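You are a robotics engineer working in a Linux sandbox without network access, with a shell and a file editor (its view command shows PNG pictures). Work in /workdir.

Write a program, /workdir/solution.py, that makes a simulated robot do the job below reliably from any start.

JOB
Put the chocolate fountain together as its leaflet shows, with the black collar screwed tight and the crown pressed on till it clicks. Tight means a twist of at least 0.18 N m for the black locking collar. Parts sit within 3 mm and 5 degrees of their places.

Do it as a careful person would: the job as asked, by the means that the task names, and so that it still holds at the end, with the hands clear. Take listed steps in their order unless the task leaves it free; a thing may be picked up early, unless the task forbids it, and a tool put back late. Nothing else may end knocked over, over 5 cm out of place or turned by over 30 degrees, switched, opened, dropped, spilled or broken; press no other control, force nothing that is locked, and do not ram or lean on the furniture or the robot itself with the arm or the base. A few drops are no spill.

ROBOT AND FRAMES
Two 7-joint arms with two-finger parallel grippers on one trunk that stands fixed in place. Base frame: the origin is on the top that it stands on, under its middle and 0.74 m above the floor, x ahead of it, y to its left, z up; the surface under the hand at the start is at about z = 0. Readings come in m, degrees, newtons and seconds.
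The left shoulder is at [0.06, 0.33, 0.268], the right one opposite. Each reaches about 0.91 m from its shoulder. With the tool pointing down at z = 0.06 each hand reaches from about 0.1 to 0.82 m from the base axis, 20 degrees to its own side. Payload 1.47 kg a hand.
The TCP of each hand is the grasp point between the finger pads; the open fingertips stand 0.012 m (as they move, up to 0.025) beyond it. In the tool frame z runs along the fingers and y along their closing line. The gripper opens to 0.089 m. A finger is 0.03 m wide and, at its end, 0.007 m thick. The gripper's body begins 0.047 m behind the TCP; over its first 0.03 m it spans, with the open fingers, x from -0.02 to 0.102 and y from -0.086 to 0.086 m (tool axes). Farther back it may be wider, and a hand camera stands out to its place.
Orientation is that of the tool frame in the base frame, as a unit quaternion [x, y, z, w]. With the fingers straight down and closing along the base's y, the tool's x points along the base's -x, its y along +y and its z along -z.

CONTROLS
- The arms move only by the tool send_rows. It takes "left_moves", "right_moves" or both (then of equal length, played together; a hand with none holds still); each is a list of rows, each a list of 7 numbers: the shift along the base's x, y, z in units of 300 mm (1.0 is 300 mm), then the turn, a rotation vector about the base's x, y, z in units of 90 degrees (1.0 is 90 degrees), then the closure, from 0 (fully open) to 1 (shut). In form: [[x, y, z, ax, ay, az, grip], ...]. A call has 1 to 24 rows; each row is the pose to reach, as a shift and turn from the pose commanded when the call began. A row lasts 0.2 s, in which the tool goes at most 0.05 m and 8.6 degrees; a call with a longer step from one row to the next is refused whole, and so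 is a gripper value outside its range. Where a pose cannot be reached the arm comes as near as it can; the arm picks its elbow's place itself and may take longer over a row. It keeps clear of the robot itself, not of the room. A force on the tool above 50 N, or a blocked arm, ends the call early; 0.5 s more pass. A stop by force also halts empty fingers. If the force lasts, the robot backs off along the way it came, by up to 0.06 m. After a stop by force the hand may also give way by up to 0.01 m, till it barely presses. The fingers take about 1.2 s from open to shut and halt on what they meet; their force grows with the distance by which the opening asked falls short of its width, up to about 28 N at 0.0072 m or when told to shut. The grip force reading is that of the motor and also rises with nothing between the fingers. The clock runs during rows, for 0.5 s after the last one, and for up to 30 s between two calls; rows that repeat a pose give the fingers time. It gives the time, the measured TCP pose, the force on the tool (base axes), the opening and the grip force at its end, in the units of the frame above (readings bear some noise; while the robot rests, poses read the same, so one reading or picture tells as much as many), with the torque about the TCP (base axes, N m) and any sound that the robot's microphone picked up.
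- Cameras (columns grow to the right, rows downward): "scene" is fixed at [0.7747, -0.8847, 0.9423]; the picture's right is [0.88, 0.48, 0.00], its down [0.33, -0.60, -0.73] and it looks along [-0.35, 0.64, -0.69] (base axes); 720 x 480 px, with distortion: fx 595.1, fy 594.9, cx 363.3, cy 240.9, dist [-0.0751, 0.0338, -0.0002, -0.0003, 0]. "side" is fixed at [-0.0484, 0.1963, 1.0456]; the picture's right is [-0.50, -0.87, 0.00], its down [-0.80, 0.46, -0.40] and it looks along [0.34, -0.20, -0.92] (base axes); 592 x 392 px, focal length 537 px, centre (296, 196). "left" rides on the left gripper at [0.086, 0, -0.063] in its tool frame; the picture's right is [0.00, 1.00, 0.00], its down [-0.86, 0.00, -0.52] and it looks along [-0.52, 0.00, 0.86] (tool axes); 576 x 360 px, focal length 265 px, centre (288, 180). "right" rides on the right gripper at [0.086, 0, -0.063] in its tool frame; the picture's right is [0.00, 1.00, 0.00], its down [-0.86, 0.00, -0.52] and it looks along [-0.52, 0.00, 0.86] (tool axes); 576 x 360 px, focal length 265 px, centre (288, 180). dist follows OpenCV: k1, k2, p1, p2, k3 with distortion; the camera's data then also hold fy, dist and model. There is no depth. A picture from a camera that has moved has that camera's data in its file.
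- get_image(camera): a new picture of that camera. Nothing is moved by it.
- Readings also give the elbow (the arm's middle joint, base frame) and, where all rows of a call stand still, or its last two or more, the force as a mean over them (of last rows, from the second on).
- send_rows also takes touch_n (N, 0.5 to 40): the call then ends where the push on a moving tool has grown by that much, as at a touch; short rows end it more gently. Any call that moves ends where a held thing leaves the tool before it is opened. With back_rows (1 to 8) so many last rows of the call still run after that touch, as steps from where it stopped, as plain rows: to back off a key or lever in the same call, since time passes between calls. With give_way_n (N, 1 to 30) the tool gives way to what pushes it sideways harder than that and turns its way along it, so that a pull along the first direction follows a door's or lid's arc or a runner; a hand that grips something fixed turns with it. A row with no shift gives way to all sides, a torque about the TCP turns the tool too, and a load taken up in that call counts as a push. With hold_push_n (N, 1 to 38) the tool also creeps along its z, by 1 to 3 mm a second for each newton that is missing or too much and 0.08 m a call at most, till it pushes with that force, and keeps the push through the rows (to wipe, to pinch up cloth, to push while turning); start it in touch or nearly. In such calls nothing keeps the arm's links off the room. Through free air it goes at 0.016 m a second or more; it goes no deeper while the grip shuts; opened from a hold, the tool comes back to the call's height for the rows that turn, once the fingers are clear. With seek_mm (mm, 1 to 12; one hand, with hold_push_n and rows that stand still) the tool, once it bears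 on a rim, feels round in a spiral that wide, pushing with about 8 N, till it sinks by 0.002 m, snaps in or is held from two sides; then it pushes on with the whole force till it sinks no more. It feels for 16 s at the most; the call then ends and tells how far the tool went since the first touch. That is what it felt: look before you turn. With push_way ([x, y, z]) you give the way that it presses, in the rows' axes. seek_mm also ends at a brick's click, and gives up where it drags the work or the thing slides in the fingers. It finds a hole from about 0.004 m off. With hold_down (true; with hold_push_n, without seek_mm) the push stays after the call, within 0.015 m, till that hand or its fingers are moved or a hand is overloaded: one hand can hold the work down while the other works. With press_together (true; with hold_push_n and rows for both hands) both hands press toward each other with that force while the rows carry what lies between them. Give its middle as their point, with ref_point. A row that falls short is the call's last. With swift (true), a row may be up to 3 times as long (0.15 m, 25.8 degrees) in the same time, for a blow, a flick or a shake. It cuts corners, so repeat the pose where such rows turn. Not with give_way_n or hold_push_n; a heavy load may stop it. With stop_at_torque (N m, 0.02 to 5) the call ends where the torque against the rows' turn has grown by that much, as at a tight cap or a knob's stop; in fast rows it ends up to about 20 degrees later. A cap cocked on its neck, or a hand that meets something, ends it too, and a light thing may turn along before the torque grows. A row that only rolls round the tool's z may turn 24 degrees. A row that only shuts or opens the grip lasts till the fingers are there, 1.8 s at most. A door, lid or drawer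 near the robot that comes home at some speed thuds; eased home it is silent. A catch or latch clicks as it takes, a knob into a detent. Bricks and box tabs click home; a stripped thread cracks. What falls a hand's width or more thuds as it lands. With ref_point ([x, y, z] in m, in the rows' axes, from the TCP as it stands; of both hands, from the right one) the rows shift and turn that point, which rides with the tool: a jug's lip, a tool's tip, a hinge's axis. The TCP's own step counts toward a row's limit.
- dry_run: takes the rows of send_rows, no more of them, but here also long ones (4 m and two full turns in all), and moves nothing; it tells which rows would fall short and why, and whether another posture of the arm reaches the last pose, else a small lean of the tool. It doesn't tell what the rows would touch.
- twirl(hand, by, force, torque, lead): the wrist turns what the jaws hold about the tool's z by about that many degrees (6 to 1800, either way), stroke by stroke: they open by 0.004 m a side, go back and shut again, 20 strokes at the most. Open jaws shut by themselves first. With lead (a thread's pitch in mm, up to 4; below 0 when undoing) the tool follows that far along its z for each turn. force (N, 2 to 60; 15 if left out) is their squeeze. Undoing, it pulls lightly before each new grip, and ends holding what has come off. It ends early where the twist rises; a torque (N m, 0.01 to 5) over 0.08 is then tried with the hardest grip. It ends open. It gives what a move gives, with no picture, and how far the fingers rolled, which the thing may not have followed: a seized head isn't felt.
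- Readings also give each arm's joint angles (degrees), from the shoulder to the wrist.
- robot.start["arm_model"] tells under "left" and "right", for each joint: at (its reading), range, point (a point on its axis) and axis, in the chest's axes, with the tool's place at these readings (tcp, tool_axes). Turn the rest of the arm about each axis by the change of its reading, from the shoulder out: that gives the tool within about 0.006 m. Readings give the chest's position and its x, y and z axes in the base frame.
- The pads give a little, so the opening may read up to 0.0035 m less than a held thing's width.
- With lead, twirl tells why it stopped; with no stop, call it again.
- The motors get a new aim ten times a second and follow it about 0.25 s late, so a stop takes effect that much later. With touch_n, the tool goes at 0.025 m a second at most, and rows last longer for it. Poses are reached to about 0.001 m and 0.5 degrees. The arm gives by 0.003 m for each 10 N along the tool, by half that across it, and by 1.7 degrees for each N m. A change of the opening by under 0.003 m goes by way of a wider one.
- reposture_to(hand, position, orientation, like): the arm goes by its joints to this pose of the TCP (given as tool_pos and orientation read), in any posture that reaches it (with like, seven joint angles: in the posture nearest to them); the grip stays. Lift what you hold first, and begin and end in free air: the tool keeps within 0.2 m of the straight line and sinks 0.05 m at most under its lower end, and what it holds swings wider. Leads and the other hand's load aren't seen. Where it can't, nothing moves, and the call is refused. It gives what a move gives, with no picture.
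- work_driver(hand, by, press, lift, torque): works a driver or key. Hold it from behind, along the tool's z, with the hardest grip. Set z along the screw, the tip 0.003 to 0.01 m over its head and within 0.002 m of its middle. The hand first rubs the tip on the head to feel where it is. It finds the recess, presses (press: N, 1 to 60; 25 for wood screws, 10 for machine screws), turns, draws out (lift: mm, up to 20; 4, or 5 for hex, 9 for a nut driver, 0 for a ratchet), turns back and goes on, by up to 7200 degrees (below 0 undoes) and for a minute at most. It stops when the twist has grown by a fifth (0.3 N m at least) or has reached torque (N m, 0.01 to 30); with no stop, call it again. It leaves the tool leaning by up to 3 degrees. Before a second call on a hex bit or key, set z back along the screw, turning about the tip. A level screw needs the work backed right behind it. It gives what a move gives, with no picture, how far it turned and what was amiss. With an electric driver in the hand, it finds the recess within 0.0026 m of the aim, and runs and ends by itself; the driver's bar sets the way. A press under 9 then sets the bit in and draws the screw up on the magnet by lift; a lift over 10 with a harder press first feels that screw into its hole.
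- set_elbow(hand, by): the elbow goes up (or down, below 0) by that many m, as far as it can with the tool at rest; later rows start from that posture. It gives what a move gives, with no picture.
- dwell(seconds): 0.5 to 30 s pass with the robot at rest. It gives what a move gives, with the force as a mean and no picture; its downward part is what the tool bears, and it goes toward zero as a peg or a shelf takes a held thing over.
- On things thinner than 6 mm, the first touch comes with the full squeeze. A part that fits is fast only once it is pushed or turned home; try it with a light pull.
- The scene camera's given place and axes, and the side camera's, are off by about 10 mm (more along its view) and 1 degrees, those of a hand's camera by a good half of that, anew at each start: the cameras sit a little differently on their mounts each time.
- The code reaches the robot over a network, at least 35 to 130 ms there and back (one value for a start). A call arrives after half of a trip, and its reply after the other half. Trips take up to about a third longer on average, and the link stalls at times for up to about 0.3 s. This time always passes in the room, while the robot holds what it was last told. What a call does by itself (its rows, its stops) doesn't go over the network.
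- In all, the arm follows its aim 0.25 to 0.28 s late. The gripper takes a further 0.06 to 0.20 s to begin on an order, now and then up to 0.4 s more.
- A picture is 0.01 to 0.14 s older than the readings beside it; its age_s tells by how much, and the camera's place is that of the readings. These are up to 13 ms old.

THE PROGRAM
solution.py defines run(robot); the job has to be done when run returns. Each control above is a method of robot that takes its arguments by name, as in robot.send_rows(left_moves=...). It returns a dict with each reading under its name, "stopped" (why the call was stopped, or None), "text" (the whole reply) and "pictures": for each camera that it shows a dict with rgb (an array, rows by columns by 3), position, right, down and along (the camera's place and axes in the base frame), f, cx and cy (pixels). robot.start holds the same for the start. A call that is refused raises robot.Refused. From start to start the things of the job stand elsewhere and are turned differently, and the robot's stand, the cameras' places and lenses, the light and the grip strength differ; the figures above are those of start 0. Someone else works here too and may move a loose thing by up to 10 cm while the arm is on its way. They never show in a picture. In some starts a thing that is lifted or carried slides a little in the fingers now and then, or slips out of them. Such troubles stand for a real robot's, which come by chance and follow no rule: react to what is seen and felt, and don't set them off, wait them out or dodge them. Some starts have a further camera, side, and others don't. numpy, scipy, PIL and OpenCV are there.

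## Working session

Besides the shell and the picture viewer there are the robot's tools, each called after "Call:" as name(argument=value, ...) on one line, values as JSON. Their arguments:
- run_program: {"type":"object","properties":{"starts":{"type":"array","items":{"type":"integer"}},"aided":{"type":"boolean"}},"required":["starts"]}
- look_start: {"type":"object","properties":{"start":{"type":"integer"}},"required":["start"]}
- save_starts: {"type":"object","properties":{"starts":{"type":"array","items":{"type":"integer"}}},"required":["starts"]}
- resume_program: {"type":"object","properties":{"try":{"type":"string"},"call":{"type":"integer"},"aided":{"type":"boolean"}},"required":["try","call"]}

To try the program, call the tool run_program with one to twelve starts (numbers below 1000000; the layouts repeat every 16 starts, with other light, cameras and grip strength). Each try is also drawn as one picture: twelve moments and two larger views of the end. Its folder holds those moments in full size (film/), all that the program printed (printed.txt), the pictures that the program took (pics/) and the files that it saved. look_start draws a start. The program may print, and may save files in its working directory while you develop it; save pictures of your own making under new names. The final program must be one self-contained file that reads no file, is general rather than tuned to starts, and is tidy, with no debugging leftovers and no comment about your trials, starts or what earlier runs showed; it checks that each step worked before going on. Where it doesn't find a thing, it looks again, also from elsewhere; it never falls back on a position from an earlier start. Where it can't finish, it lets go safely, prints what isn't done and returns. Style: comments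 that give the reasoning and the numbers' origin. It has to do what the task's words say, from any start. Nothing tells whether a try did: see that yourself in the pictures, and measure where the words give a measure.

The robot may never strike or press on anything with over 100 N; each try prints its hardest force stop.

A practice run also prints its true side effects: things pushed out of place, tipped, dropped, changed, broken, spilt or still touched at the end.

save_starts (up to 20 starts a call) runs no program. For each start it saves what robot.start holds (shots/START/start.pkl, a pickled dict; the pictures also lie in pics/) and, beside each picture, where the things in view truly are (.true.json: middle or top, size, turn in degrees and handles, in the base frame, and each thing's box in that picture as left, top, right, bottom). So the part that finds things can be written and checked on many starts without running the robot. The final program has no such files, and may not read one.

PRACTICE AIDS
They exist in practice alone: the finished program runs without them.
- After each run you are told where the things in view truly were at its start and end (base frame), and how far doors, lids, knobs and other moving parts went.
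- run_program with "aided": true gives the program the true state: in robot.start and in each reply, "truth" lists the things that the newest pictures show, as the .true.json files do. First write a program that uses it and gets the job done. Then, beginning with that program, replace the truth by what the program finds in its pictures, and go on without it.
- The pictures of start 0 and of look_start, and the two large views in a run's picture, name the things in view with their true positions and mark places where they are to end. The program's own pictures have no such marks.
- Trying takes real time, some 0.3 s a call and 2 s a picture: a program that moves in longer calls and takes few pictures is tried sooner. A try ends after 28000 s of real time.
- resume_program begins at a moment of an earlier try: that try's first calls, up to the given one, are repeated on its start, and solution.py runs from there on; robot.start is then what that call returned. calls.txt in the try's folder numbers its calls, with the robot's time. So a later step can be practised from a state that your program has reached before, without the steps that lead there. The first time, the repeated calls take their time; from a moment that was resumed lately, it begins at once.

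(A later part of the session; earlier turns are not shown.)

```bash
cd /workdir && cat src/c_shape.py src/e_room.py
```

```text
# ------------------------------------------------------------------------------------ the parts

class Shape:
    """A round part, given by its section: corners (radius, height, trust) in mm, anticlockwise.

    Trust is how sharply the edge at that corner, and the flank after it, show in pictures.
    """
    CELL, PAD = 0.00025, 0.02

    def __init__(self, colour, corners):
        corners = np.array(corners, float)
        self.colour, self.section, self.trust = colour, corners[:, :2] / 1000, corners[:, 2]
        self.radius, self.height = self.section.max(0)
        self.flanks = np.roll(self.section, -1, 0) - self.section
        self.normals = unit(self.flanks[:, ::-1] * [1, -1])
        size = np.int32((np.array([self.height + self.PAD, self.radius]) + self.PAD) / self.CELL)
        solid = cv2.fillPoly(np.zeros(size, np.uint8),
                             [np.int32(np.round((self.section + [0, self.PAD]) / self.CELL))], 1)
        self.depth = (ndimage.distance_transform_edt(solid == 0)
                      - ndimage.distance_transform_edt(solid)) * self.CELL
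        self.middle = UP * self.height / 2
        self.cover, self.body = self.balls(), self.inner_points(60)

    def distance(self, points):
        """Signed distance from the part's surface, for points in its frame."""
        r = np.hypot(points[..., 0], points[..., 1]) / self.CELL
        z = (points[..., 2] + self.PAD) / self.CELL
        column, row = np.minimum(r, self.depth.shape[1] - 1), np.clip(z, 0, self.depth.shape[0] - 1)
        near = self.depth[np.int32(row + 0.49), np.int32(column + 0.49)]
        beyond = np.hypot(r - column, z - row) * self.CELL
        return np.where(beyond > 0, np.hypot(beyond + self.PAD, np.sqrt(np.abs(near ** 2 - self.PAD ** 2))), near)

    def hides(self, points, eye):
        """Which points (in the part's frame) its body hides from the eye."""
        ways = unit(eye - points)
        nearest = ((self.middle - points) * ways).sum(1)
        span = np.hypot(self.radius, self.height / 2)
        hidden = np.linalg.norm(points + nearest[:, None] * ways - self.middle, axis=1) < span
        first = np.maximum(nearest[hidden] - span, 0.001)
        last = np.clip(nearest[hidden] + span, first, np.linalg.norm(eye - points[hidden], axis=1))
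        along = np.linspace(first, last, int(span / 0.001) + 10, axis=1)[..., None]
        hidden[hidden] = self.distance(points[hidden, None] + along * ways[hidden, None]).min(1) < -0.0006
        return hidden

    def edges(self, eye, spacing):
        """Points, tangents and trust of the sharp rims and the outline that the eye sees."""
        found = []
        bearing, away = np.arctan2(eye[1], eye[0]), np.hypot(eye[0], eye[1]) + 1e-9
        for i in np.flatnonzero(self.trust):
            (r, z), before, normal, flank = self.section[i], self.normals[i - 1], self.normals[i], self.flanks[i]
            if r > 0 and before[0] * normal[1] - before[1] * normal[0] > 0:
                phi = np.linspace(0, 2 * np.pi, int(2 * np.pi * r / spacing) + 6, endpoint=False)
                sight = np.stack([away * np.cos(phi - bearing) - r, np.full_like(phi, eye[2] - z)], 1)
                facing = (sight @ before > 0).astype(int) + (sight @ normal > 0)
                phi = phi[(facing == 1) | ((facing == 2) & (before @ normal < 0.5))]
                c, s = np.cos(phi), np.sin(phi)
                found.append(np.stack([r * c, r * s, z + 0 * c, -s, c, 0 * c, i + 0 * c], 1))
            grazing = normal[0] * r - normal[1] * (eye[2] - z)
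            if r > 0 and normal[0] > 0 and abs(grazing) < normal[0] * away:
                count = int(np.linalg.norm(flank) / spacing) + 1
                rz = self.section[i] + (np.arange(count)[:, None] + 0.5) / count * flank
                for phi in bearing + np.array([1, -1]) * np.arccos(grazing / (normal[0] * away)):
                    spread = np.array([[np.cos(phi), np.sin(phi), 0], UP])
                    found.append(np.hstack([rz @ spread, np.tile([*unit(flank) @ spread, i], (count, 1))]))
        found = np.concatenate(found)
        found = found[~self.hides(found[:, :3], eye)]
        self.last_index = found[:, 6].astype(int)
        return found[:, :3], found[:, 3:6], self.trust[found[:, 6].astype(int)]

    def balls(self):
        """Balls (x, y, z, radius) that cover the part, to carry it clear of other things."""
        rows = []
        for (r, z), flank in zip(self.section, self.flanks):
            for share in np.arange(0, 1, 0.02 / np.linalg.norm(flank)):
                r1, z1 = np.array([r, z]) + share * flank
                phi = np.linspace(0, 2 * np.pi, int(r1 / 0.004) + 1, endpoint=False)
                rows += [(r1 * np.cos(a), r1 * np.sin(a), z1, 0.003) for a in phi]
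        rows = np.array(rows)
        return rows[np.unique(np.round(rows[:, :3] / 0.018), axis=0, return_index=True)[1]]

    def inner_points(self, count):
        """Points spread evenly through the part's material: from any side they show its colour."""
        row, column = np.nonzero(self.depth < -0.0008)
        share = np.cumsum(column + 1.0) / np.sum(column + 1.0)
        chosen = np.searchsorted(share, (np.arange(count) + 0.5) / count)
        r, phi = column[chosen] * self.CELL, 2.4 * np.arange(count)  # 2.4 radians: the golden angle
        return np.stack([r * np.cos(phi), r * np.sin(phi), row[chosen] * self.CELL - self.PAD], 1)

    def resting(self, tilt, heading):
        """Its pose when it rests on z = 0, tilted toward this heading, with its middle over the origin."""
        R = rot_z(float(heading)) @ rot_y(float(tilt))
        lowest = (self.section[:, 1] * R[2, 2] - self.section[:, 0] * abs(R[2, 0])).min()
        return Pose(-(R @ self.middle) * [1, 1, 0] - UP * lowest, R)


def tier(skirt, bore, height):
    """A dome with a neck of 12 mm on top, whose wall is 3.9 mm thick."""
    neck, rise = bore + 3.9, height - 12
    dome = [(neck + (skirt - neck) * r, rise * z) for r, z in ((1, 0), (0.93, 0.32), (0.71, 0.66), (0.35, 0.92))]
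    return Shape("steel", [(*corner, 0.3) for corner in dome]
                 + [(neck, rise, 0.5), (neck, height, 0.7), (bore, height, 1), (bore, rise - 2, 0)]
                 + [(r - 2.5, max(z - 2, 0), 0) for r, z in dome[::-1]])


# The sections were measured in close pictures of the parts, to about 0.3 mm.
SHAPES = {
    "base": Shape("brown", [(0, 4, 0), (70, 4, 0), (70, 9, 0.3), (70, 58, 0.5), (68.3, 64, 0.5), (62, 68, 0.5),
                            (30, 75, 0.2), (11.1, 75, 1), (11.1, 98, 0.5), (9.5, 99, 0), (3.7, 99, 1),
                            (3.7, 119, 0.5), (0, 119, 0)]),
    "ring": Shape("red", [(11.7, 0, 0.5), (20.9, 0, 1), (20.9, 6, 1), (11.7, 6, 0.5)]),
    "basin": Shape("steel", [(11.6, 0, 0.3), (55, 0, 0), (72, 9, 0), (82, 22, 0), (85, 30, 0), (88.1, 31, 0.7),
                             (88.1, 32.6, 1), (83.6, 32.6, 0.5), (79, 23, 0), (69, 11, 0), (53, 3, 0), (11.6, 3, 1)]),
    "collar": Shape("black", [(11.5, 0, 0.3), (17.6, 0, 1), (17.6, 15, 1), (11.5, 15, 0.5)]),
    "auger": Shape("cream", [(0, 0, 0), (12, 0, 1), (12, 21, 0.7), (4.8, 21, 0.7), (4.8, 128, 1), (0, 128, 0)]),
    "auger's sweep": Shape("cream", [(0, 0, 0), (12, 0, 0), (12, 128, 0), (0, 128, 0)]),
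    "tower": Shape("steel", [(19, 0, 0.7), (23.5, 0, 1), (23.5, 44, 0.5), (20.8, 44, 1), (20.8, 83, 0.5),
                             (18.2, 83, 1), (18.2, 119, 0.5), (15.6, 119, 1), (15.6, 150, 1), (13, 150, 1),
                             (13, 22, 0), (19, 18, 0)]),
    "large tier": tier(63, 21.4, 31),
    "medium tier": tier(51.5, 18.8, 30),
    "small tier": tier(39.5, 16.3, 28),
    "crown": Shape("dark", [(16.3, 0, 0.3), (20.3, 0, 0.7), (20.3, 12, 0.7), (26.9, 24, 1), (24.5, 24, 0),
                            (20.5, 15, 0), (16.3, 15, 0.3)]),
}



# ------------------------------------------------------------------------------------- the room

BOARD_HALF, BOARD_TOP = np.array([0.165, 0.4]), 0.009
# From the board's middle: the fridge stands 0.5 m to the left, the leaflet's foot 0.17 m ahead.
FRIDGE_SIDE, LEAFLET_FOOT = 0.5, 0.17
TABLE_LOW, TABLE_HIGH = np.array([-0.42, -0.425]), np.array([0.37, 0.425])
# The camera mast between the arms, and the arms' feet, as capsules (from, to, radius).
STAND = [((0, 0, -0.05), (0, 0, 0.03), 0.052), ((0.02, 0, 0.07), (-0.09, 0, 0.07), 0.037),
         ((-0.01, 0, 0.07), (-0.2, 0, 0.8), 0.028)]
FEET = [((0.06, y, -0.05), (0.06, y, top), radius) for y in (-0.33, 0.33) for top, radius in ((0.22, 0.052), (-0.02, 0.072))]
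FIXED_BALLS = balls([(np.multiply(a, 1000), np.multiply(b, 1000), 1000 * r - 5) for a, b, r in STAND + FEET[::2]])
LINK_PADDING = 0.012  # the links' shells are known less well than the hand


def capsule_distance(points, capsules):
    distances = []
    for a, b, radius in capsules:
        way = np.subtract(b, a)
        along = np.clip((points - a) @ way / (way @ way), 0, 1)
        distances.append(np.linalg.norm(points - a - along[..., None] * way, axis=-1) - radius)
    return np.min(distances, 0)


def box_distance(beyond):
    """Signed distance from a box, given how far points lie beyond each pair of its faces."""
    return np.linalg.norm(np.maximum(beyond, 0), axis=-1) + np.minimum(beyond.max(-1), 0)


class Room:
    """The board's middle and the poses of the parts that are not in a hand."""

    def __init__(self, board):
        self.board, self.parts = np.array(board, float), {}
        self.unknown = 0.0  # up to this height things may stand that have not been found

    def floor(self, points):
        """Height of the board or the table under these points."""
        return BOARD_TOP * (np.abs(points[..., :2] - self.board) < BOARD_HALF).all(-1)

    def without(self, *names):
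        return [(name, pose) for name, pose in self.parts.items() if name not in names]

    def ground(self):
        """Points all over the table on which a part could rest, the fountain's top included."""
        ground = ColourMap.area(self.board + TABLE_LOW, self.board + TABLE_HIGH)
        ground[..., 2] = self.floor(ground)
        for name, reach, height in (("base", 0.06, 0.073), ("basin", 0.08, 0.003)):
            if name in self.parts:
                pose = self.parts[name]
                ground[np.linalg.norm((ground - pose.p)[..., :2], axis=-1) < reach, 2] = pose.p[2] + height
        return ground

    def leaflet(self):
        """Points over the leaflet's face."""
        return np.array([[*self.board + [LEAFLET_FOOT + 0.405 * z, y], z]
                         for y in np.linspace(-0.23, 0.23, 9) for z in np.linspace(0, 0.27, 6)])

    def distances(self, points, skip=()):
        """From each point to each obstacle in turn (first axis)."""
        x, y, z = np.moveaxis(points - [*self.board, 0], -1, 0)
        board = box_distance(np.stack([np.abs(x) - BOARD_HALF[0], np.abs(y) - BOARD_HALF[1], z - BOARD_TOP], -1))
        # The leaflet leans back by 22 degrees; it is 0.42 wide, 0.265 high and up to 0.03 off the middle.
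        leaflet = box_distance(np.stack([0.375 * z - 0.927 * (x - LEAFLET_FOOT), np.abs(y) - 0.24, z - 0.27], -1))
        found = [np.minimum(z - self.unknown, board), FRIDGE_SIDE - y, leaflet, capsule_distance(points, STAND),
                 np.minimum(0.42 - x, points[..., 0] + 0.2)]  # cupboards ahead, chairs behind
        return found + [SHAPES["auger's sweep" if name == "auger" else name].distance(pose.to_local(points))
                        for name, pose in self.without(*skip)]


Plan = collections.namedtuple("Plan", "cost option tools entry")
# Postures that hold an idle arm high and out of the way, the left one clear of the fridge.
PARKED = {"left": np.array([22.0, -5, 5, 50, 0, 75, 0]), "right": np.array([-25.0, -20, 0, 70, 0, 90, 0])}


class Arm:
    """One arm: its readings, what it holds, and moves that keep clear of the room."""
    TRAVEL_MARGIN = 0.02

    def __init__(self, link, hand, room):
        self.link, self.hand, self.room, self.other = link, hand, room, None
        self.grip, self.held, self.in_hand = 0.0, None, None
        self.biases = []

    def reading(self, name):
        return np.array(self.link.reply[self.hand + "_" + name])

    @property
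    def q(self):
        return self.reading("joint angles")

    @property
    def gap(self):
        return float(self.reading("finger_gap"))

    @property
    def read_tool(self):
        return Pose(self.reading("tool_pos"), Rotation.from_quat(self.reading("orientation")).as_matrix())

    @property
    def tool(self):
        """The tool's pose as the camera's data give it; the plain reading is off by a steady mm."""
        bias = np.mean(self.biases, 0) if self.biases else np.zeros(6)
        return Pose(self.read_tool.p + bias[:3], turn(bias[3:]) @ self.read_tool.R)

    def load_balls(self, gap=None):
        """The hand and what it holds, in the tool frame."""
        rows = hand_balls(self.gap if gap is None else gap)
        if self.held:
            cover = SHAPES[self.held].cover
            rows = np.vstack([rows, np.c_[self.in_hand.to_world(cover[:, :3]), cover[:, 3]]])
        return rows

    def link_balls(self):
        return np.c_[arm_centres(self.hand, self.q), LINK_RADII]

    def all_balls(self):
        load = self.load_balls()
        return np.vstack([self.link_balls(), np.c_[self.tool.to_world(load[:, :3]), load[:, 3]]])

    # ------------------------------------------------------------------------------- clearance

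    def from_other(self, centres, radii):
        """The least distance of these balls from the other arm, less the 2 cm that the robot keeps itself."""
        other = self.other.all_balls()
        squared = (centres ** 2).sum(-1)[..., None] + (other[:, :3] ** 2).sum(1) - 2 * centres @ other[:, :3].T
        return ((np.sqrt(np.abs(squared)) - other[:, 3]).min(-1) - radii).min(-1) - 0.02

    def load_clearance(self, p, R, load, skip=()):
        """For tool poses (any leading shape), the room that the hand has to each obstacle (first axis)."""
        centres = p[..., None, :] + load[:, :3] @ np.swapaxes(R, -1, -2)
        distances = self.room.distances(centres, skip) + [capsule_distance(centres, FEET)]
        return np.array([(d - load[:, 3]).min(-1) for d in distances] + [self.from_other(centres, load[:, 3])])

    def link_clearance(self, q):
        """The same for the links, at postures q."""
        centres, radii = arm_centres(self.hand, q), LINK_RADII + LINK_PADDING
        feet = np.where(LINK_OF_BALL > 2, capsule_distance(centres, FEET), 1)
        distances = [(d - radii).min(-1) for d in self.room.distances(centres) + [feet]]
        near, far = LINK_OF_BALL <= 1, LINK_OF_BALL == 5
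        ends = np.concatenate([centres[..., far, :], forward(self.hand, q)[0][..., None, :]], -2)
        own = np.linalg.norm(ends[..., None, :] - centres[..., None, near, :], axis=-1).min((-1, -2)) - 0.11
        return np.array(distances + [own, self.from_other(centres, radii)])

    def clearance(self, q, load):
        return np.concatenate([self.link_clearance(q), self.load_clearance(*forward(self.hand, q), load)])

    # -------------------------------------------------------------------------------- planning

    def plans(self, options, load=None, skip=(), motion=0.5):
        """Yields Plans, best first. An option is (cost, poses): the pose that matters, then the way out.

        The load (balls in the tool frame) need not keep clear of the parts named in skip. A posture
        costs for the motion to get there, for being cramped, and for nearing a limit or a singularity.
        """
        if not options:
            return
        q, which = postures(self.hand, [tools[0] for _, tools in options])
        cost = (np.array([cost for cost, _ in options], float)[which]
                + motion * np.linalg.norm((q - self.q) * [1, 1, 1, 1, 0.7, 0.7, 0.4], axis=1)
                + 4 * np.maximum(15 - np.minimum(q - JOINT_LOW, JOINT_HIGH - q), 0).sum(1)
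                + np.maximum(np.abs(q[:, 2]) - 60, 0) + 3 * np.maximum(25 - np.abs(q[:, 5]), 0))
        load = self.load_balls() if load is None else load
        hand_room, tries, order = {}, np.zeros(len(options)), np.argsort(cost)
        for batch in np.split(order, range(800, len(order), 800)):
            for i in set(which[batch]) - set(hand_room):
                tools = options[i][1]
                room = self.load_clearance(np.array([t.p for t in tools]), np.array([t.R for t in tools]), load, skip)
                hand_room[i] = min(room[0].min() + 0.02 * (room[0].min() > 0), room[1:].min())
            room = np.array([hand_room[i] for i in which[batch]])
            batch, room = batch[room > 0], room[room > 0]
            link_room = self.link_clearance(q[batch]).min(0) if len(batch) else room
            total = cost[batch] + 4000 * np.maximum(0.025 - link_room, 0) + 6000 * np.maximum(0.015 - room, 0)
            for k in np.argsort(total):
                option = which[batch[k]]
                if link_room[k] > 0 and tries[option] < 3:
                    tries[option] += 1
                    entry = self.lead_in(q[batch[k]], options[option][1][1:])
                    if entry is not None:
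                        yield Plan(total[k], option, options[option][1], entry)

    def enter(self, plans):
        """Travel to the entry of the first of these plans that a free way leads to, and return it."""
        for plan in itertools.islice(plans, 6):
            route = self.route(plan.entry)
            if route:
                self.travel(route)
                return plan
        raise Trouble("the %s arm finds no free way" % self.hand)

    def lead_in(self, q, tools):
        """From posture q straight through these poses: the last posture, or None if that cannot be done."""
        for tool in tools:
            way = follow(self.hand, q, tool)
            if way is None or self.link_clearance(way).min() < 0:
                return None
            q = way[-1]
        return q

    def route(self, goal):
        """Postures from here to the goal, between which the joints can turn evenly; None if there are none."""
        start, load = self.q, self.load_balls()
        # Where an end lies nearer to an obstacle than the margin, the way must only come no nearer.
        least = np.minimum(self.clearance(np.array([start, goal]), load).min(1) - 0.002, self.TRAVEL_MARGIN)[:, None]

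        def advance(a, b):
            """The farthest posture on the way from a to b that is free."""
            way = np.linspace(a, b, int(np.abs(a - b).max() / 2.5) + 2)
            for first in range(1, len(way), 12):
                blocked = (self.clearance(way[first:first + 12], load) < least).any(0)
                if blocked.any():
                    return way[max(first + blocked.argmax() - 2, 0)]
            return b

        # Two trees of free ways grow from the ends toward random postures until they meet.
        trees, chance = ([[start]], [[goal]]), np.random.default_rng(0)
        for attempt in range(300):
            aim = start + (goal - start) * chance.random() + chance.normal(0, min(10 + attempt, 50), 7)
            aim = np.clip(aim, JOINT_LOW + 3, JOINT_HIGH - 3) if attempt else goal
            met = []
            for tree in trees[::(-1) ** attempt]:
                branch = min(tree, key=lambda way: np.linalg.norm(way[-1] - aim))
                aim = advance(branch[-1], aim)
                met.append(branch + [aim])
                tree += [met[-1]] * bool(np.abs(aim - branch[-1]).max() > 3)
            if np.allclose(met[0][-1], met[1][-1]):
                out, back = met[::(-1) ** attempt]
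                stops, route = out[1:] + back[-2::-1], [start]
                while stops:
                    last = max([0] + [i for i, stop in enumerate(stops) if advance(route[-1], stop) is stop])
                    route, stops = route + [stops[last]], stops[last + 1:]
                return route
        return None

    # ---------------------------------------------------------------------------------- moving

    def travel(self, route):
        """Go by the joints, in legs of 50 degrees so that the robot keeps to the planned way."""
        for a, b in zip(route, route[1:]):
            for q in np.linspace(a, b, int(np.abs(a - b).max() / 50) + 2)[1:]:
                p, R = forward(self.hand, q)
                reply = self.link.call("reposture_to", hand=self.hand, position=p.tolist(), like=q.tolist(),
                                       orientation=Rotation.from_matrix(R).as_quat().tolist())
                if reply["stopped"]:
                    raise Trouble("the %s arm was stopped on its way: %s" % (self.hand, reply["stopped"]))

    def park(self):
        if np.abs(self.q - PARKED[self.hand])[:6].max() > 12:
            self.enter([Plan(0, 0, [], np.r_[PARKED[self.hand][:6], np.clip(self.q[6], -150, 150)])])

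    def rows(self, rows, **options):
        """Play rows of (shift, rotation vector in radians); returns why they were stopped, if they were."""
        rows = [[*np.asarray(shift) / 0.3, *np.asarray(twist) / (np.pi / 2), self.grip] for shift, twist in rows]
        return self.link.call("send_rows", **{self.hand + "_moves": np.array(rows).tolist()}, **options)["stopped"]

    def move(self, tool, step=0.025, **options):
        """Go straight to this pose, by at most step and 6 degrees a row, easing in and out."""
        shift, twist = tool.p - self.tool.p, Rotation.from_matrix(tool.R @ self.tool.R.T).as_rotvec()
        count = int(max(np.linalg.norm(shift) / step, np.linalg.norm(twist) / 0.105))
        shares = np.cumsum([0.5] + [1.0] * count + [0.5]) / (count + 1)
        done = 0.0
        for first in range(0, len(shares), 24):
            part = shares[first:first + 24]
            stopped = self.rows([(shift * (s - done), twist * (s - done)) for s in part], **options)
            if stopped:
                return stopped
            done = part[-1]
        return None

    def shift(self, shift, **options):
        return self.move(self.tool.moved(shift), **options)

    def set_gap(self, gap):
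        self.grip = float(np.clip(1 - gap / FULL_GAP, 0, 1))
        self.rows([(np.zeros(3), np.zeros(3))] * 2)


class Link:
    """The robot's controls, with the newest readings kept."""

    def __init__(self, robot):
        self.robot, self.reply = robot, robot.start

    def call(self, control, **arguments):
        try:
            reply = getattr(self.robot, control)(**arguments)
        except self.robot.Refused as refusal:
            raise Trouble("%s was refused: %s" % (control, refusal)) from None
        if "left_tool_pos" in reply:
            self.reply = reply
        return reply
```

```bash
cd /workdir && cat src/d_vision.py
```

```text
# --------------------------------------------------------------------------------------- seeing

# Colours as (log red/green, log blue/green, mean log level): their middles and spreads under the
# room's lights. Steel mirrors what is round it, so it spreads the most.
COLOURS = {"teal": ((-0.44, 0.07, 4.5), (0.08, 0.06, 0.5)), "red": ((1.15, -0.08, 4.25), (0.22, 0.09, 0.4)),
           "steel": ((-0.01, -0.03, 4.85), (0.07, 0.055, 0.5)), "cream": ((0.03, -0.11, 4.95), (0.05, 0.05, 0.4)),
           "black": ((0.04, -0.03, 2.7), (0.08, 0.08, 0.4)), "dark": ((0.36, -0.12, 3.0), (0.18, 0.11, 0.36)),
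           "brown": ((0.5, -0.22, 3.95), (0.11, 0.11, 0.35))}
# Pieces of a finger's outline (mm; across, outward from the pad, beyond the tip).
FINGER_EDGES = (((-15.5, 0.4, -28), (-15.5, 0.4, -5)), ((-11, 0.75, 0), (11, 0.75, 0)),
                ((14.5, 3, -1.1), (14.5, 7, -1.1)), ((15, 7.3, -11), (15, 7.3, -3)))
# A hand camera's stated pose is steady to 0.15 mm and 0.04 degrees, its mount off by 6 mm and 0.6.
VIEW_NOISE = np.array([0.00015] * 3 + [0.0007] * 3)
MOUNT_ERROR = np.array([0.006] * 3 + [0.01] * 3)
# The ways a part may be off, as columns of shift (m) and tilt (radians) about its middle.
ANY_WAY = np.diag([0.004] * 3 + [0.15] * 3)
ANY_SHIFT, LEVEL_SHIFT = ANY_WAY[:, :3], ANY_WAY[:, :2]


class View:
    """A hand camera's picture. mounts[hand] is where that camera truly sits, from its stated pose."""

    def __init__(self, picture, hand, gap, robot_balls, mounts):
        self.rgb, self.hand, self.gap, self.mounts = picture["rgb"], hand, gap, mounts
        u, _, vt = np.linalg.svd(np.stack([picture["right"], picture["down"], picture["along"]], 1))
        self.stated = Pose(picture["position"], u @ vt)
        self.tool = self.stated * CAMERA_MOUNT.inverse()
        # The stated centre counts from the picture's corner, OpenCV from the first pixel's middle.
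        self.focal, self.centre = picture["f"], np.array([picture["cx"], picture["cy"]]) - 0.5
        self.robot_balls = robot_balls
        # Dividing by the brightness round about lifts the dark parts' edges, which are sharp but faint.
        smooth = cv2.GaussianBlur(np.float32(self.rgb), (0, 0), 0.6)
        light = np.sqrt(cv2.GaussianBlur(smooth.mean(2), (0, 0), 4) / 64 + 0.08)[..., None]
        self.slopes = [cv2.Sobel(smooth, -1, 1 - k, k, scale=1 / 8) / light for k in (0, 1)]
        red, green, blue = np.moveaxis(np.log(cv2.GaussianBlur(smooth, (0, 0), 0.8) + 10), -1, 0)
        self.tints = np.stack([red - green, blue - green, (red + green + blue) / 3], -1)
        self.refresh()

    def refresh(self):
        """Take up the newest calibration, and note how far each pixel sees before it meets the robot."""
        self.eye = self.stated * self.mounts[self.hand]
        self.free = np.full(self.rgb.shape[:2], 9, np.float32)
        pixels, depths = self.project(self.robot_balls[:, :3])
        for i in np.argsort(-depths):
            radius, stretch = self.robot_balls[i, 3], np.hypot(self.focal, np.linalg.norm(pixels[i] - self.centre))
            if depths[i] > radius:
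                cv2.circle(self.free, np.int32(pixels[i]).tolist(), int(stretch * radius / depths[i]), depths[i], -1)
        tip, inner = fingertip(self.gap), self.gap / 2
        for side, (thick, end) in itertools.product((1, -1), ((0.008, tip), (0.011, tip - 0.011), (0.03, tip - 0.05))):
            box = itertools.product((-0.017, 0.017), side * np.array([inner - 0.0004, inner + thick + 0.001]),
                                    (end + 0.001, -0.047))
            corners = self.project(self.tool.to_world(list(box)))[0]
            cv2.fillConvexPoly(self.free, cv2.convexHull(np.int32(np.round(corners))), 0)
        self.free[[0, 1, -2, -1]] = self.free[:, [0, 1, -2, -1]] = 0

    def project(self, points):
        local = self.eye.to_local(points)
        depth = local[..., 2]
        return local[..., :2] / np.maximum(depth, 0.01)[..., None] * self.focal + self.centre, depth

    def pixels_of(self, points):
        """Rows and columns of these points, and which of them are in view."""
        pixels, depth = self.project(points)
        column, row = np.moveaxis(np.int32(np.clip(pixels + 0.5, 0, np.array(self.free.shape[::-1]) - 1)), -1, 0)
        return (row, column), (self.free[row, column] > depth) & (depth > 0.02)

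    def sees(self, points, others=()):
        """Which points are in view; others are (name, pose) of parts that may hide them."""
        seen = self.pixels_of(points)[1]
        for name, pose in others:
            seen[seen] = ~SHAPES[name].hides(pose.to_local(points[seen]), pose.to_local(self.eye.p))
        return seen

    def likeness(self, pixels, colour):
        """How like this colour the pixels are, 0 to 1; it halves at 2.5 times the colour's spread."""
        middle, spread = np.float32(COLOURS[colour])
        return 1 / (1 + (((self.tints[pixels] - middle) / (2.5 * spread)) ** 2).sum(-1) ** 2)

    def contrast(self, pixels, normals):
        """The change of colour per pixel across edges with these normals, less half that along them."""
        gx, gy = (cv2.remap(s, np.float32(pixels), None, cv2.INTER_LINEAR) for s in self.slopes)
        nx, ny = np.float32(normals.T)[:, :, None, None]
        across, along = gx * nx + gy * ny, gy * nx - gx * ny
        return np.maximum(np.sqrt((across ** 2).sum(-1)) - 0.5 * np.sqrt((along ** 2).sum(-1)), 0)


class Trace:
    """Edges of a model as one view should show them."""
    FAINT = 5.0  # contrast at which an edge counts half; grain and soft shadows stay under it

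    def __init__(self, view, points, tangents, trust):
        self.view, self.points, self.trust = view, points, trust
        self.pixels, self.depth = view.project(points)
        ahead = view.project(points + 1e-4 * tangents)[0] - self.pixels + 1e-12
        self.normals = unit(ahead)[:, ::-1] * [1, -1]

    @classmethod
    def of_part(cls, view, name, pose, others=(), every=2.0):
        """One point for so many pixels of edge."""
        shape, eye = SHAPES[name], pose.to_local(view.eye.p)
        points, tangents, trust = shape.edges(eye, every * np.linalg.norm(eye - shape.middle) / view.focal)
        points, tangents = pose.to_world(points), tangents @ pose.R.T
        keep = view.sees(points, others)
        trace = cls(view, points[keep], tangents[keep], trust[keep])
        trace.index = shape.last_index[keep]  # DEV
        return trace

    @classmethod
    def of_fingers(cls, view):
        """The straight edges of the open fingers' outline."""
        tip, inner = fingertip(view.gap), view.gap / 2
        points, tangents = [], []
        for side, (a, b) in itertools.product((1, -1), FINGER_EDGES):
            a, b = ((np.array(end) / 1000 + [0, inner, tip]) * [1, side, 1] for end in (a, b))
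            points += list(np.linspace(a, b, 10))
            tangents += [unit(b - a)] * 10
        return cls(view, view.tool.to_world(points), np.array(tangents) @ view.tool.R.T, np.ones(len(points)))

    def support(self, shifts):
        """For each shift of the model, the trust of the points that then lie on an edge."""
        if not len(self.points):
            return np.zeros(len(shifts))
        contrasts = (self.view.contrast(self.view.project(self.points[:, None] + some)[0], self.normals)
                     for some in np.split(shifts, range(300, len(shifts), 300)))
        return np.concatenate([self.trust @ (c / (c + self.FAINT)) for c in contrasts])

    def misses(self, reach):
        """How far (pixels, along the normal) the best edge within reach lies, and its strength (0 to 1)."""
        steps = np.arange(-reach - 0.5, reach + 0.6, 0.5)
        contrast = self.view.contrast(self.pixels[:, None] + steps[:, None] * self.normals[:, None], self.normals)
        before, here, after = contrast[:, :-2], contrast[:, 1:-1], contrast[:, 2:]
        strength = np.where((here > before) & (here >= after), here / (here + self.FAINT), 0)
        best = np.arange(len(here)), np.argmax(strength ** 2 * np.exp(-(steps[1:-1] / reach) ** 2), 1)
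        vertex = (after - before)[best] / (4 * (2 * here - before - after)[best] + 1e-6)
        return steps[1:-1][best[1]] + np.clip(vertex, -0.25, 0.25), strength[best]

    def rates(self):
        """Pixels along the normal for each m that a point moves, in base axes."""
        slant = ((self.pixels - self.view.centre) * self.normals).sum(1, keepdims=True)
        return np.hstack([self.normals * self.view.focal, -slant]) / self.depth[:, None] @ self.view.eye.R.T


def grid(reach, step, heights=(0.0,)):
    """Level shifts within a disc, at each of the heights."""
    line = np.arange(-int(reach / step), int(reach / step) + 1) * step
    return np.array([s for s in itertools.product(line, line, heights) if np.hypot(s[0], s[1]) <= reach + 1e-9])


def agreement(views, name, pose, others=(), shifts=np.zeros((1, 3)), every=2.0):
    """For each shift of a part, the share of its edges that the pictures bear out."""
    traces = [Trace.of_part(view, name, pose, others, every) for view in views]
    # The added trust keeps a few lucky points of a part that is barely in view from counting.
    return sum(t.support(shifts) for t in traces) / (sum(t.trust.sum() for t in traces) + 16 / every)


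def match(views, name, pose, others=()):
    """How well the pictures show this part at this pose, by its edges and its colour, 0 to 1."""
    body = pose.to_world(SHAPES[name].body)
    likeness = np.concatenate([view.likeness(view.pixels_of(body)[0], SHAPES[name].colour)[view.sees(body, others)]
                               for view in views])
    return agreement(views, name, pose, others)[0] * np.sqrt(likeness.sum() / (len(likeness) + 1))


def adjust(views, poses, doubt, others=(), calibrate=False, reaches=(3, 3, 2, 2, 1.5)):
    """Least squares of the parts' poses (a dict by name) on the views' edges; returns the new poses.

    With calibrate, the mount of the views' camera is fitted too, held by the fingers' edges.
    """
    poses, free = dict(poses), doubt.shape[1]
    first_mount = free * len(poses)
    size = first_mount + 6 + 6 * len(views)
    so_far = np.zeros(size)
    for reach in reaches:
        normal, pull = np.eye(size), -so_far.copy()
        for v, view in enumerate(views):
            for k, name in enumerate(list(poses) + ["fingers"] * calibrate):
                if name == "fingers":
                    trace = Trace.of_fingers(view)
                else:
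                    trace = Trace.of_part(view, name, poses[name],
                                          list(others) + [item for item in poses.items() if item[0] != name])
                if not len(trace.points):
                    continue
                miss, strength = trace.misses(reach)
                rates, rows = trace.rates(), np.zeros((len(miss), size))
                by_eye = -np.hstack([rates @ view.eye.R, np.cross(trace.points - view.eye.p, rates) @ view.eye.R])
                rows[:, first_mount:first_mount + 6] = by_eye * MOUNT_ERROR * calibrate
                if name != "fingers":
                    lever = trace.points - poses[name].to_world(SHAPES[name].middle)
                    rows[:, free * k:free * (k + 1)] = np.hstack([rates, np.cross(lever, rates)]) @ doubt
                    rows[:, first_mount + 6 * (v + 1):first_mount + 6 * (v + 2)] = by_eye * VIEW_NOISE
                weight = trace.trust * strength ** 2 / (1 + (2.5 * miss / reach) ** 2)
                normal += rows.T @ (rows * weight[:, None])
                pull += rows.T @ (weight * miss)
        step = np.linalg.solve(normal, pull)
        so_far[:first_mount] += step[:first_mount]
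        for k, (name, pose) in enumerate(poses.items()):
            change = doubt @ step[free * k:free * (k + 1)]
            poses[name] = pose.turned(turn(change[3:]), pose.to_world(SHAPES[name].middle)).moved(change[:3])
        if calibrate:
            change = step[first_mount:first_mount + 6] * MOUNT_ERROR
            views[0].mounts[views[0].hand] *= Pose(change[:3], turn(change[3:]))
            for view in views:
                view.refresh()
    return poses


def fit(views, name, guesses, shifts, doubt, others=()):
    """The pose that suits the pictures best: the best of these guesses and shifts, then adjusted."""
    scores = np.array([agreement(views, name, guess, others, shifts, every=4.0) for guess in guesses])
    best, shift = np.unravel_index(scores.argmax(), scores.shape)
    return adjust(views, {name: guesses[best].moved(shifts[shift])}, doubt, others, reaches=(4, 3, 2, 2, 1.5))[name]


def find_fingers(views):
    """Set the mount of these views' camera roughly, by where its open fingers show."""
    shifts = grid(0.013, 0.0007, np.arange(-0.012, 0.0121, 0.0015))
    support = sum(Trace.of_fingers(view).support(shifts @ view.eye.R.T) for view in views)
    views[0].mounts[views[0].hand] *= Pose(-shifts[support.argmax()])
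    for view in views:
        view.refresh()
    adjust(views, {}, LEVEL_SHIFT, calibrate=True)


class ColourMap:
    """Where the views show a colour, in slices over the ground. Masked things (clouds of points) don't count."""
    CELL, SLICE = 0.004, 0.008

    def __init__(self, views, colour, ground, masked=()):
        self.views, self.colour, self.ground, self.slices = views, colour, ground, {}
        self.masks = [np.ones(view.free.shape, np.uint8) for view in views]
        for (view, mask), cloud in itertools.product(zip(views, self.masks), masked):
            pixels, depth = view.project(cloud)
            if depth.max() > 0.02:
                hull = cv2.convexHull(np.int32(pixels[depth > 0.02]))
                cv2.polylines(cv2.fillConvexPoly(mask, hull, 0), [hull], True, 0, 5)

    @classmethod
    def area(cls, low, high):
        """Points at z = 0 that fill a rectangle."""
        x, y = np.meshgrid(*(np.arange(a, b, cls.CELL) for a, b in zip(low, high)), indexing="ij")
        return np.stack([x, y, 0 * x], -1)

    def at(self, height):
        level = int(round(height / self.SLICE))
        if level not in self.slices:
            total, count = 0.0, 0.4  # a point that only one view sees counts less
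            for view, mask in zip(self.views, self.masks):
                pixels, seen = view.pixels_of(self.ground + UP * level * self.SLICE)
                seen = seen * mask[pixels]
                total, count = total + seen * view.likeness(pixels, self.colour), count + seen
            self.slices[level] = np.float32(total / count)
        return self.slices[level]

    def places(self, name, attitudes, count):
        """The poses, among these attitudes all over the ground, at which a part covers most of the colour."""
        shape = SHAPES[name]
        scores = np.array([sum(cv2.warpAffine(self.at(z), np.array([[1, 0, -y / self.CELL], [0, 1, -x / self.CELL]]),
                                              self.ground.shape[1::-1])
                               for x, y, z in attitude.to_world(shape.body)) for attitude in attitudes])
        for _ in range(count):
            k, *cell = np.unravel_index(scores.argmax(), scores.shape)
            if scores.max() < 0.2 * len(shape.body):
                return
            place = self.ground[tuple(cell)]
            yield attitudes[k].moved(place)
            scores[:, np.linalg.norm((self.ground - place)[..., :2], axis=-1) < 0.025] = 0


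def find_board(views):
    """The board's middle: where a rectangle of its size holds the most teal."""
    ground = ColourMap.area((0.0, -0.7), (0.75, 0.7))
    teal = ColourMap(views, "teal", ground).at(BOARD_TOP)
    held = ndimage.uniform_filter(np.minimum(teal, 0.5), np.int32(2 * BOARD_HALF / ColourMap.CELL))
    if held.max() < 0.2:
        raise Trouble("the teal board is not in sight")
    return ground[np.unravel_index(held.argmax(), held.shape)][:2]


def search(views, name, attitudes, room):
    """The best match for a part resting anywhere on the table in one of these attitudes, as (score, pose)."""
    shape, others, best = SHAPES[name], room.without(name), (0.0, None)
    # Small parts can lie in the basin or on the base, so these only mask their own colour.
    masked = [pose.to_world(SHAPES[other].cover[:, :3]) for other, pose in others
              if other not in ("base", "basin") or SHAPES[other].colour == shape.colour]
    for guess in ColourMap(views, shape.colour, room.ground(), masked + [room.leaflet()]).places(name, attitudes, 6):
        middle = guess.to_world(shape.middle)
        if any(SHAPES[other].distance(pose.to_local(guess.to_world(shape.body))).min() < -0.012 for other, pose in others):
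            continue
        near = sorted(views, key=lambda view: -view.sees(guess.to_world(shape.body), others).sum()
                      / np.linalg.norm(view.eye.p - middle))[:3]
        # A part may lean on the board's edge or on a neighbour; a long one lying there may point a little aside.
        if guess.axis[2] ** 2 > 0.5:
            leans = [turn(rot_z(float(way))[0] * 0.25) for way in range(0, 360, 60) if shape.height < 0.05]
            guesses = [guess] + [guess.turned(lean, middle).moved(UP * 0.004) for lean in leans]
        else:
            guesses = [guess.turned(rot_z(float(way + end)), middle) for way in (-6, 0, 6) for end in (0, 180)]
        pose = fit(near, name, guesses, grid(0.012, 0.002), ANY_WAY, others)
        best = max(best, (match(near, name, pose, others), pose), key=lambda found: found[0])
    return best
```

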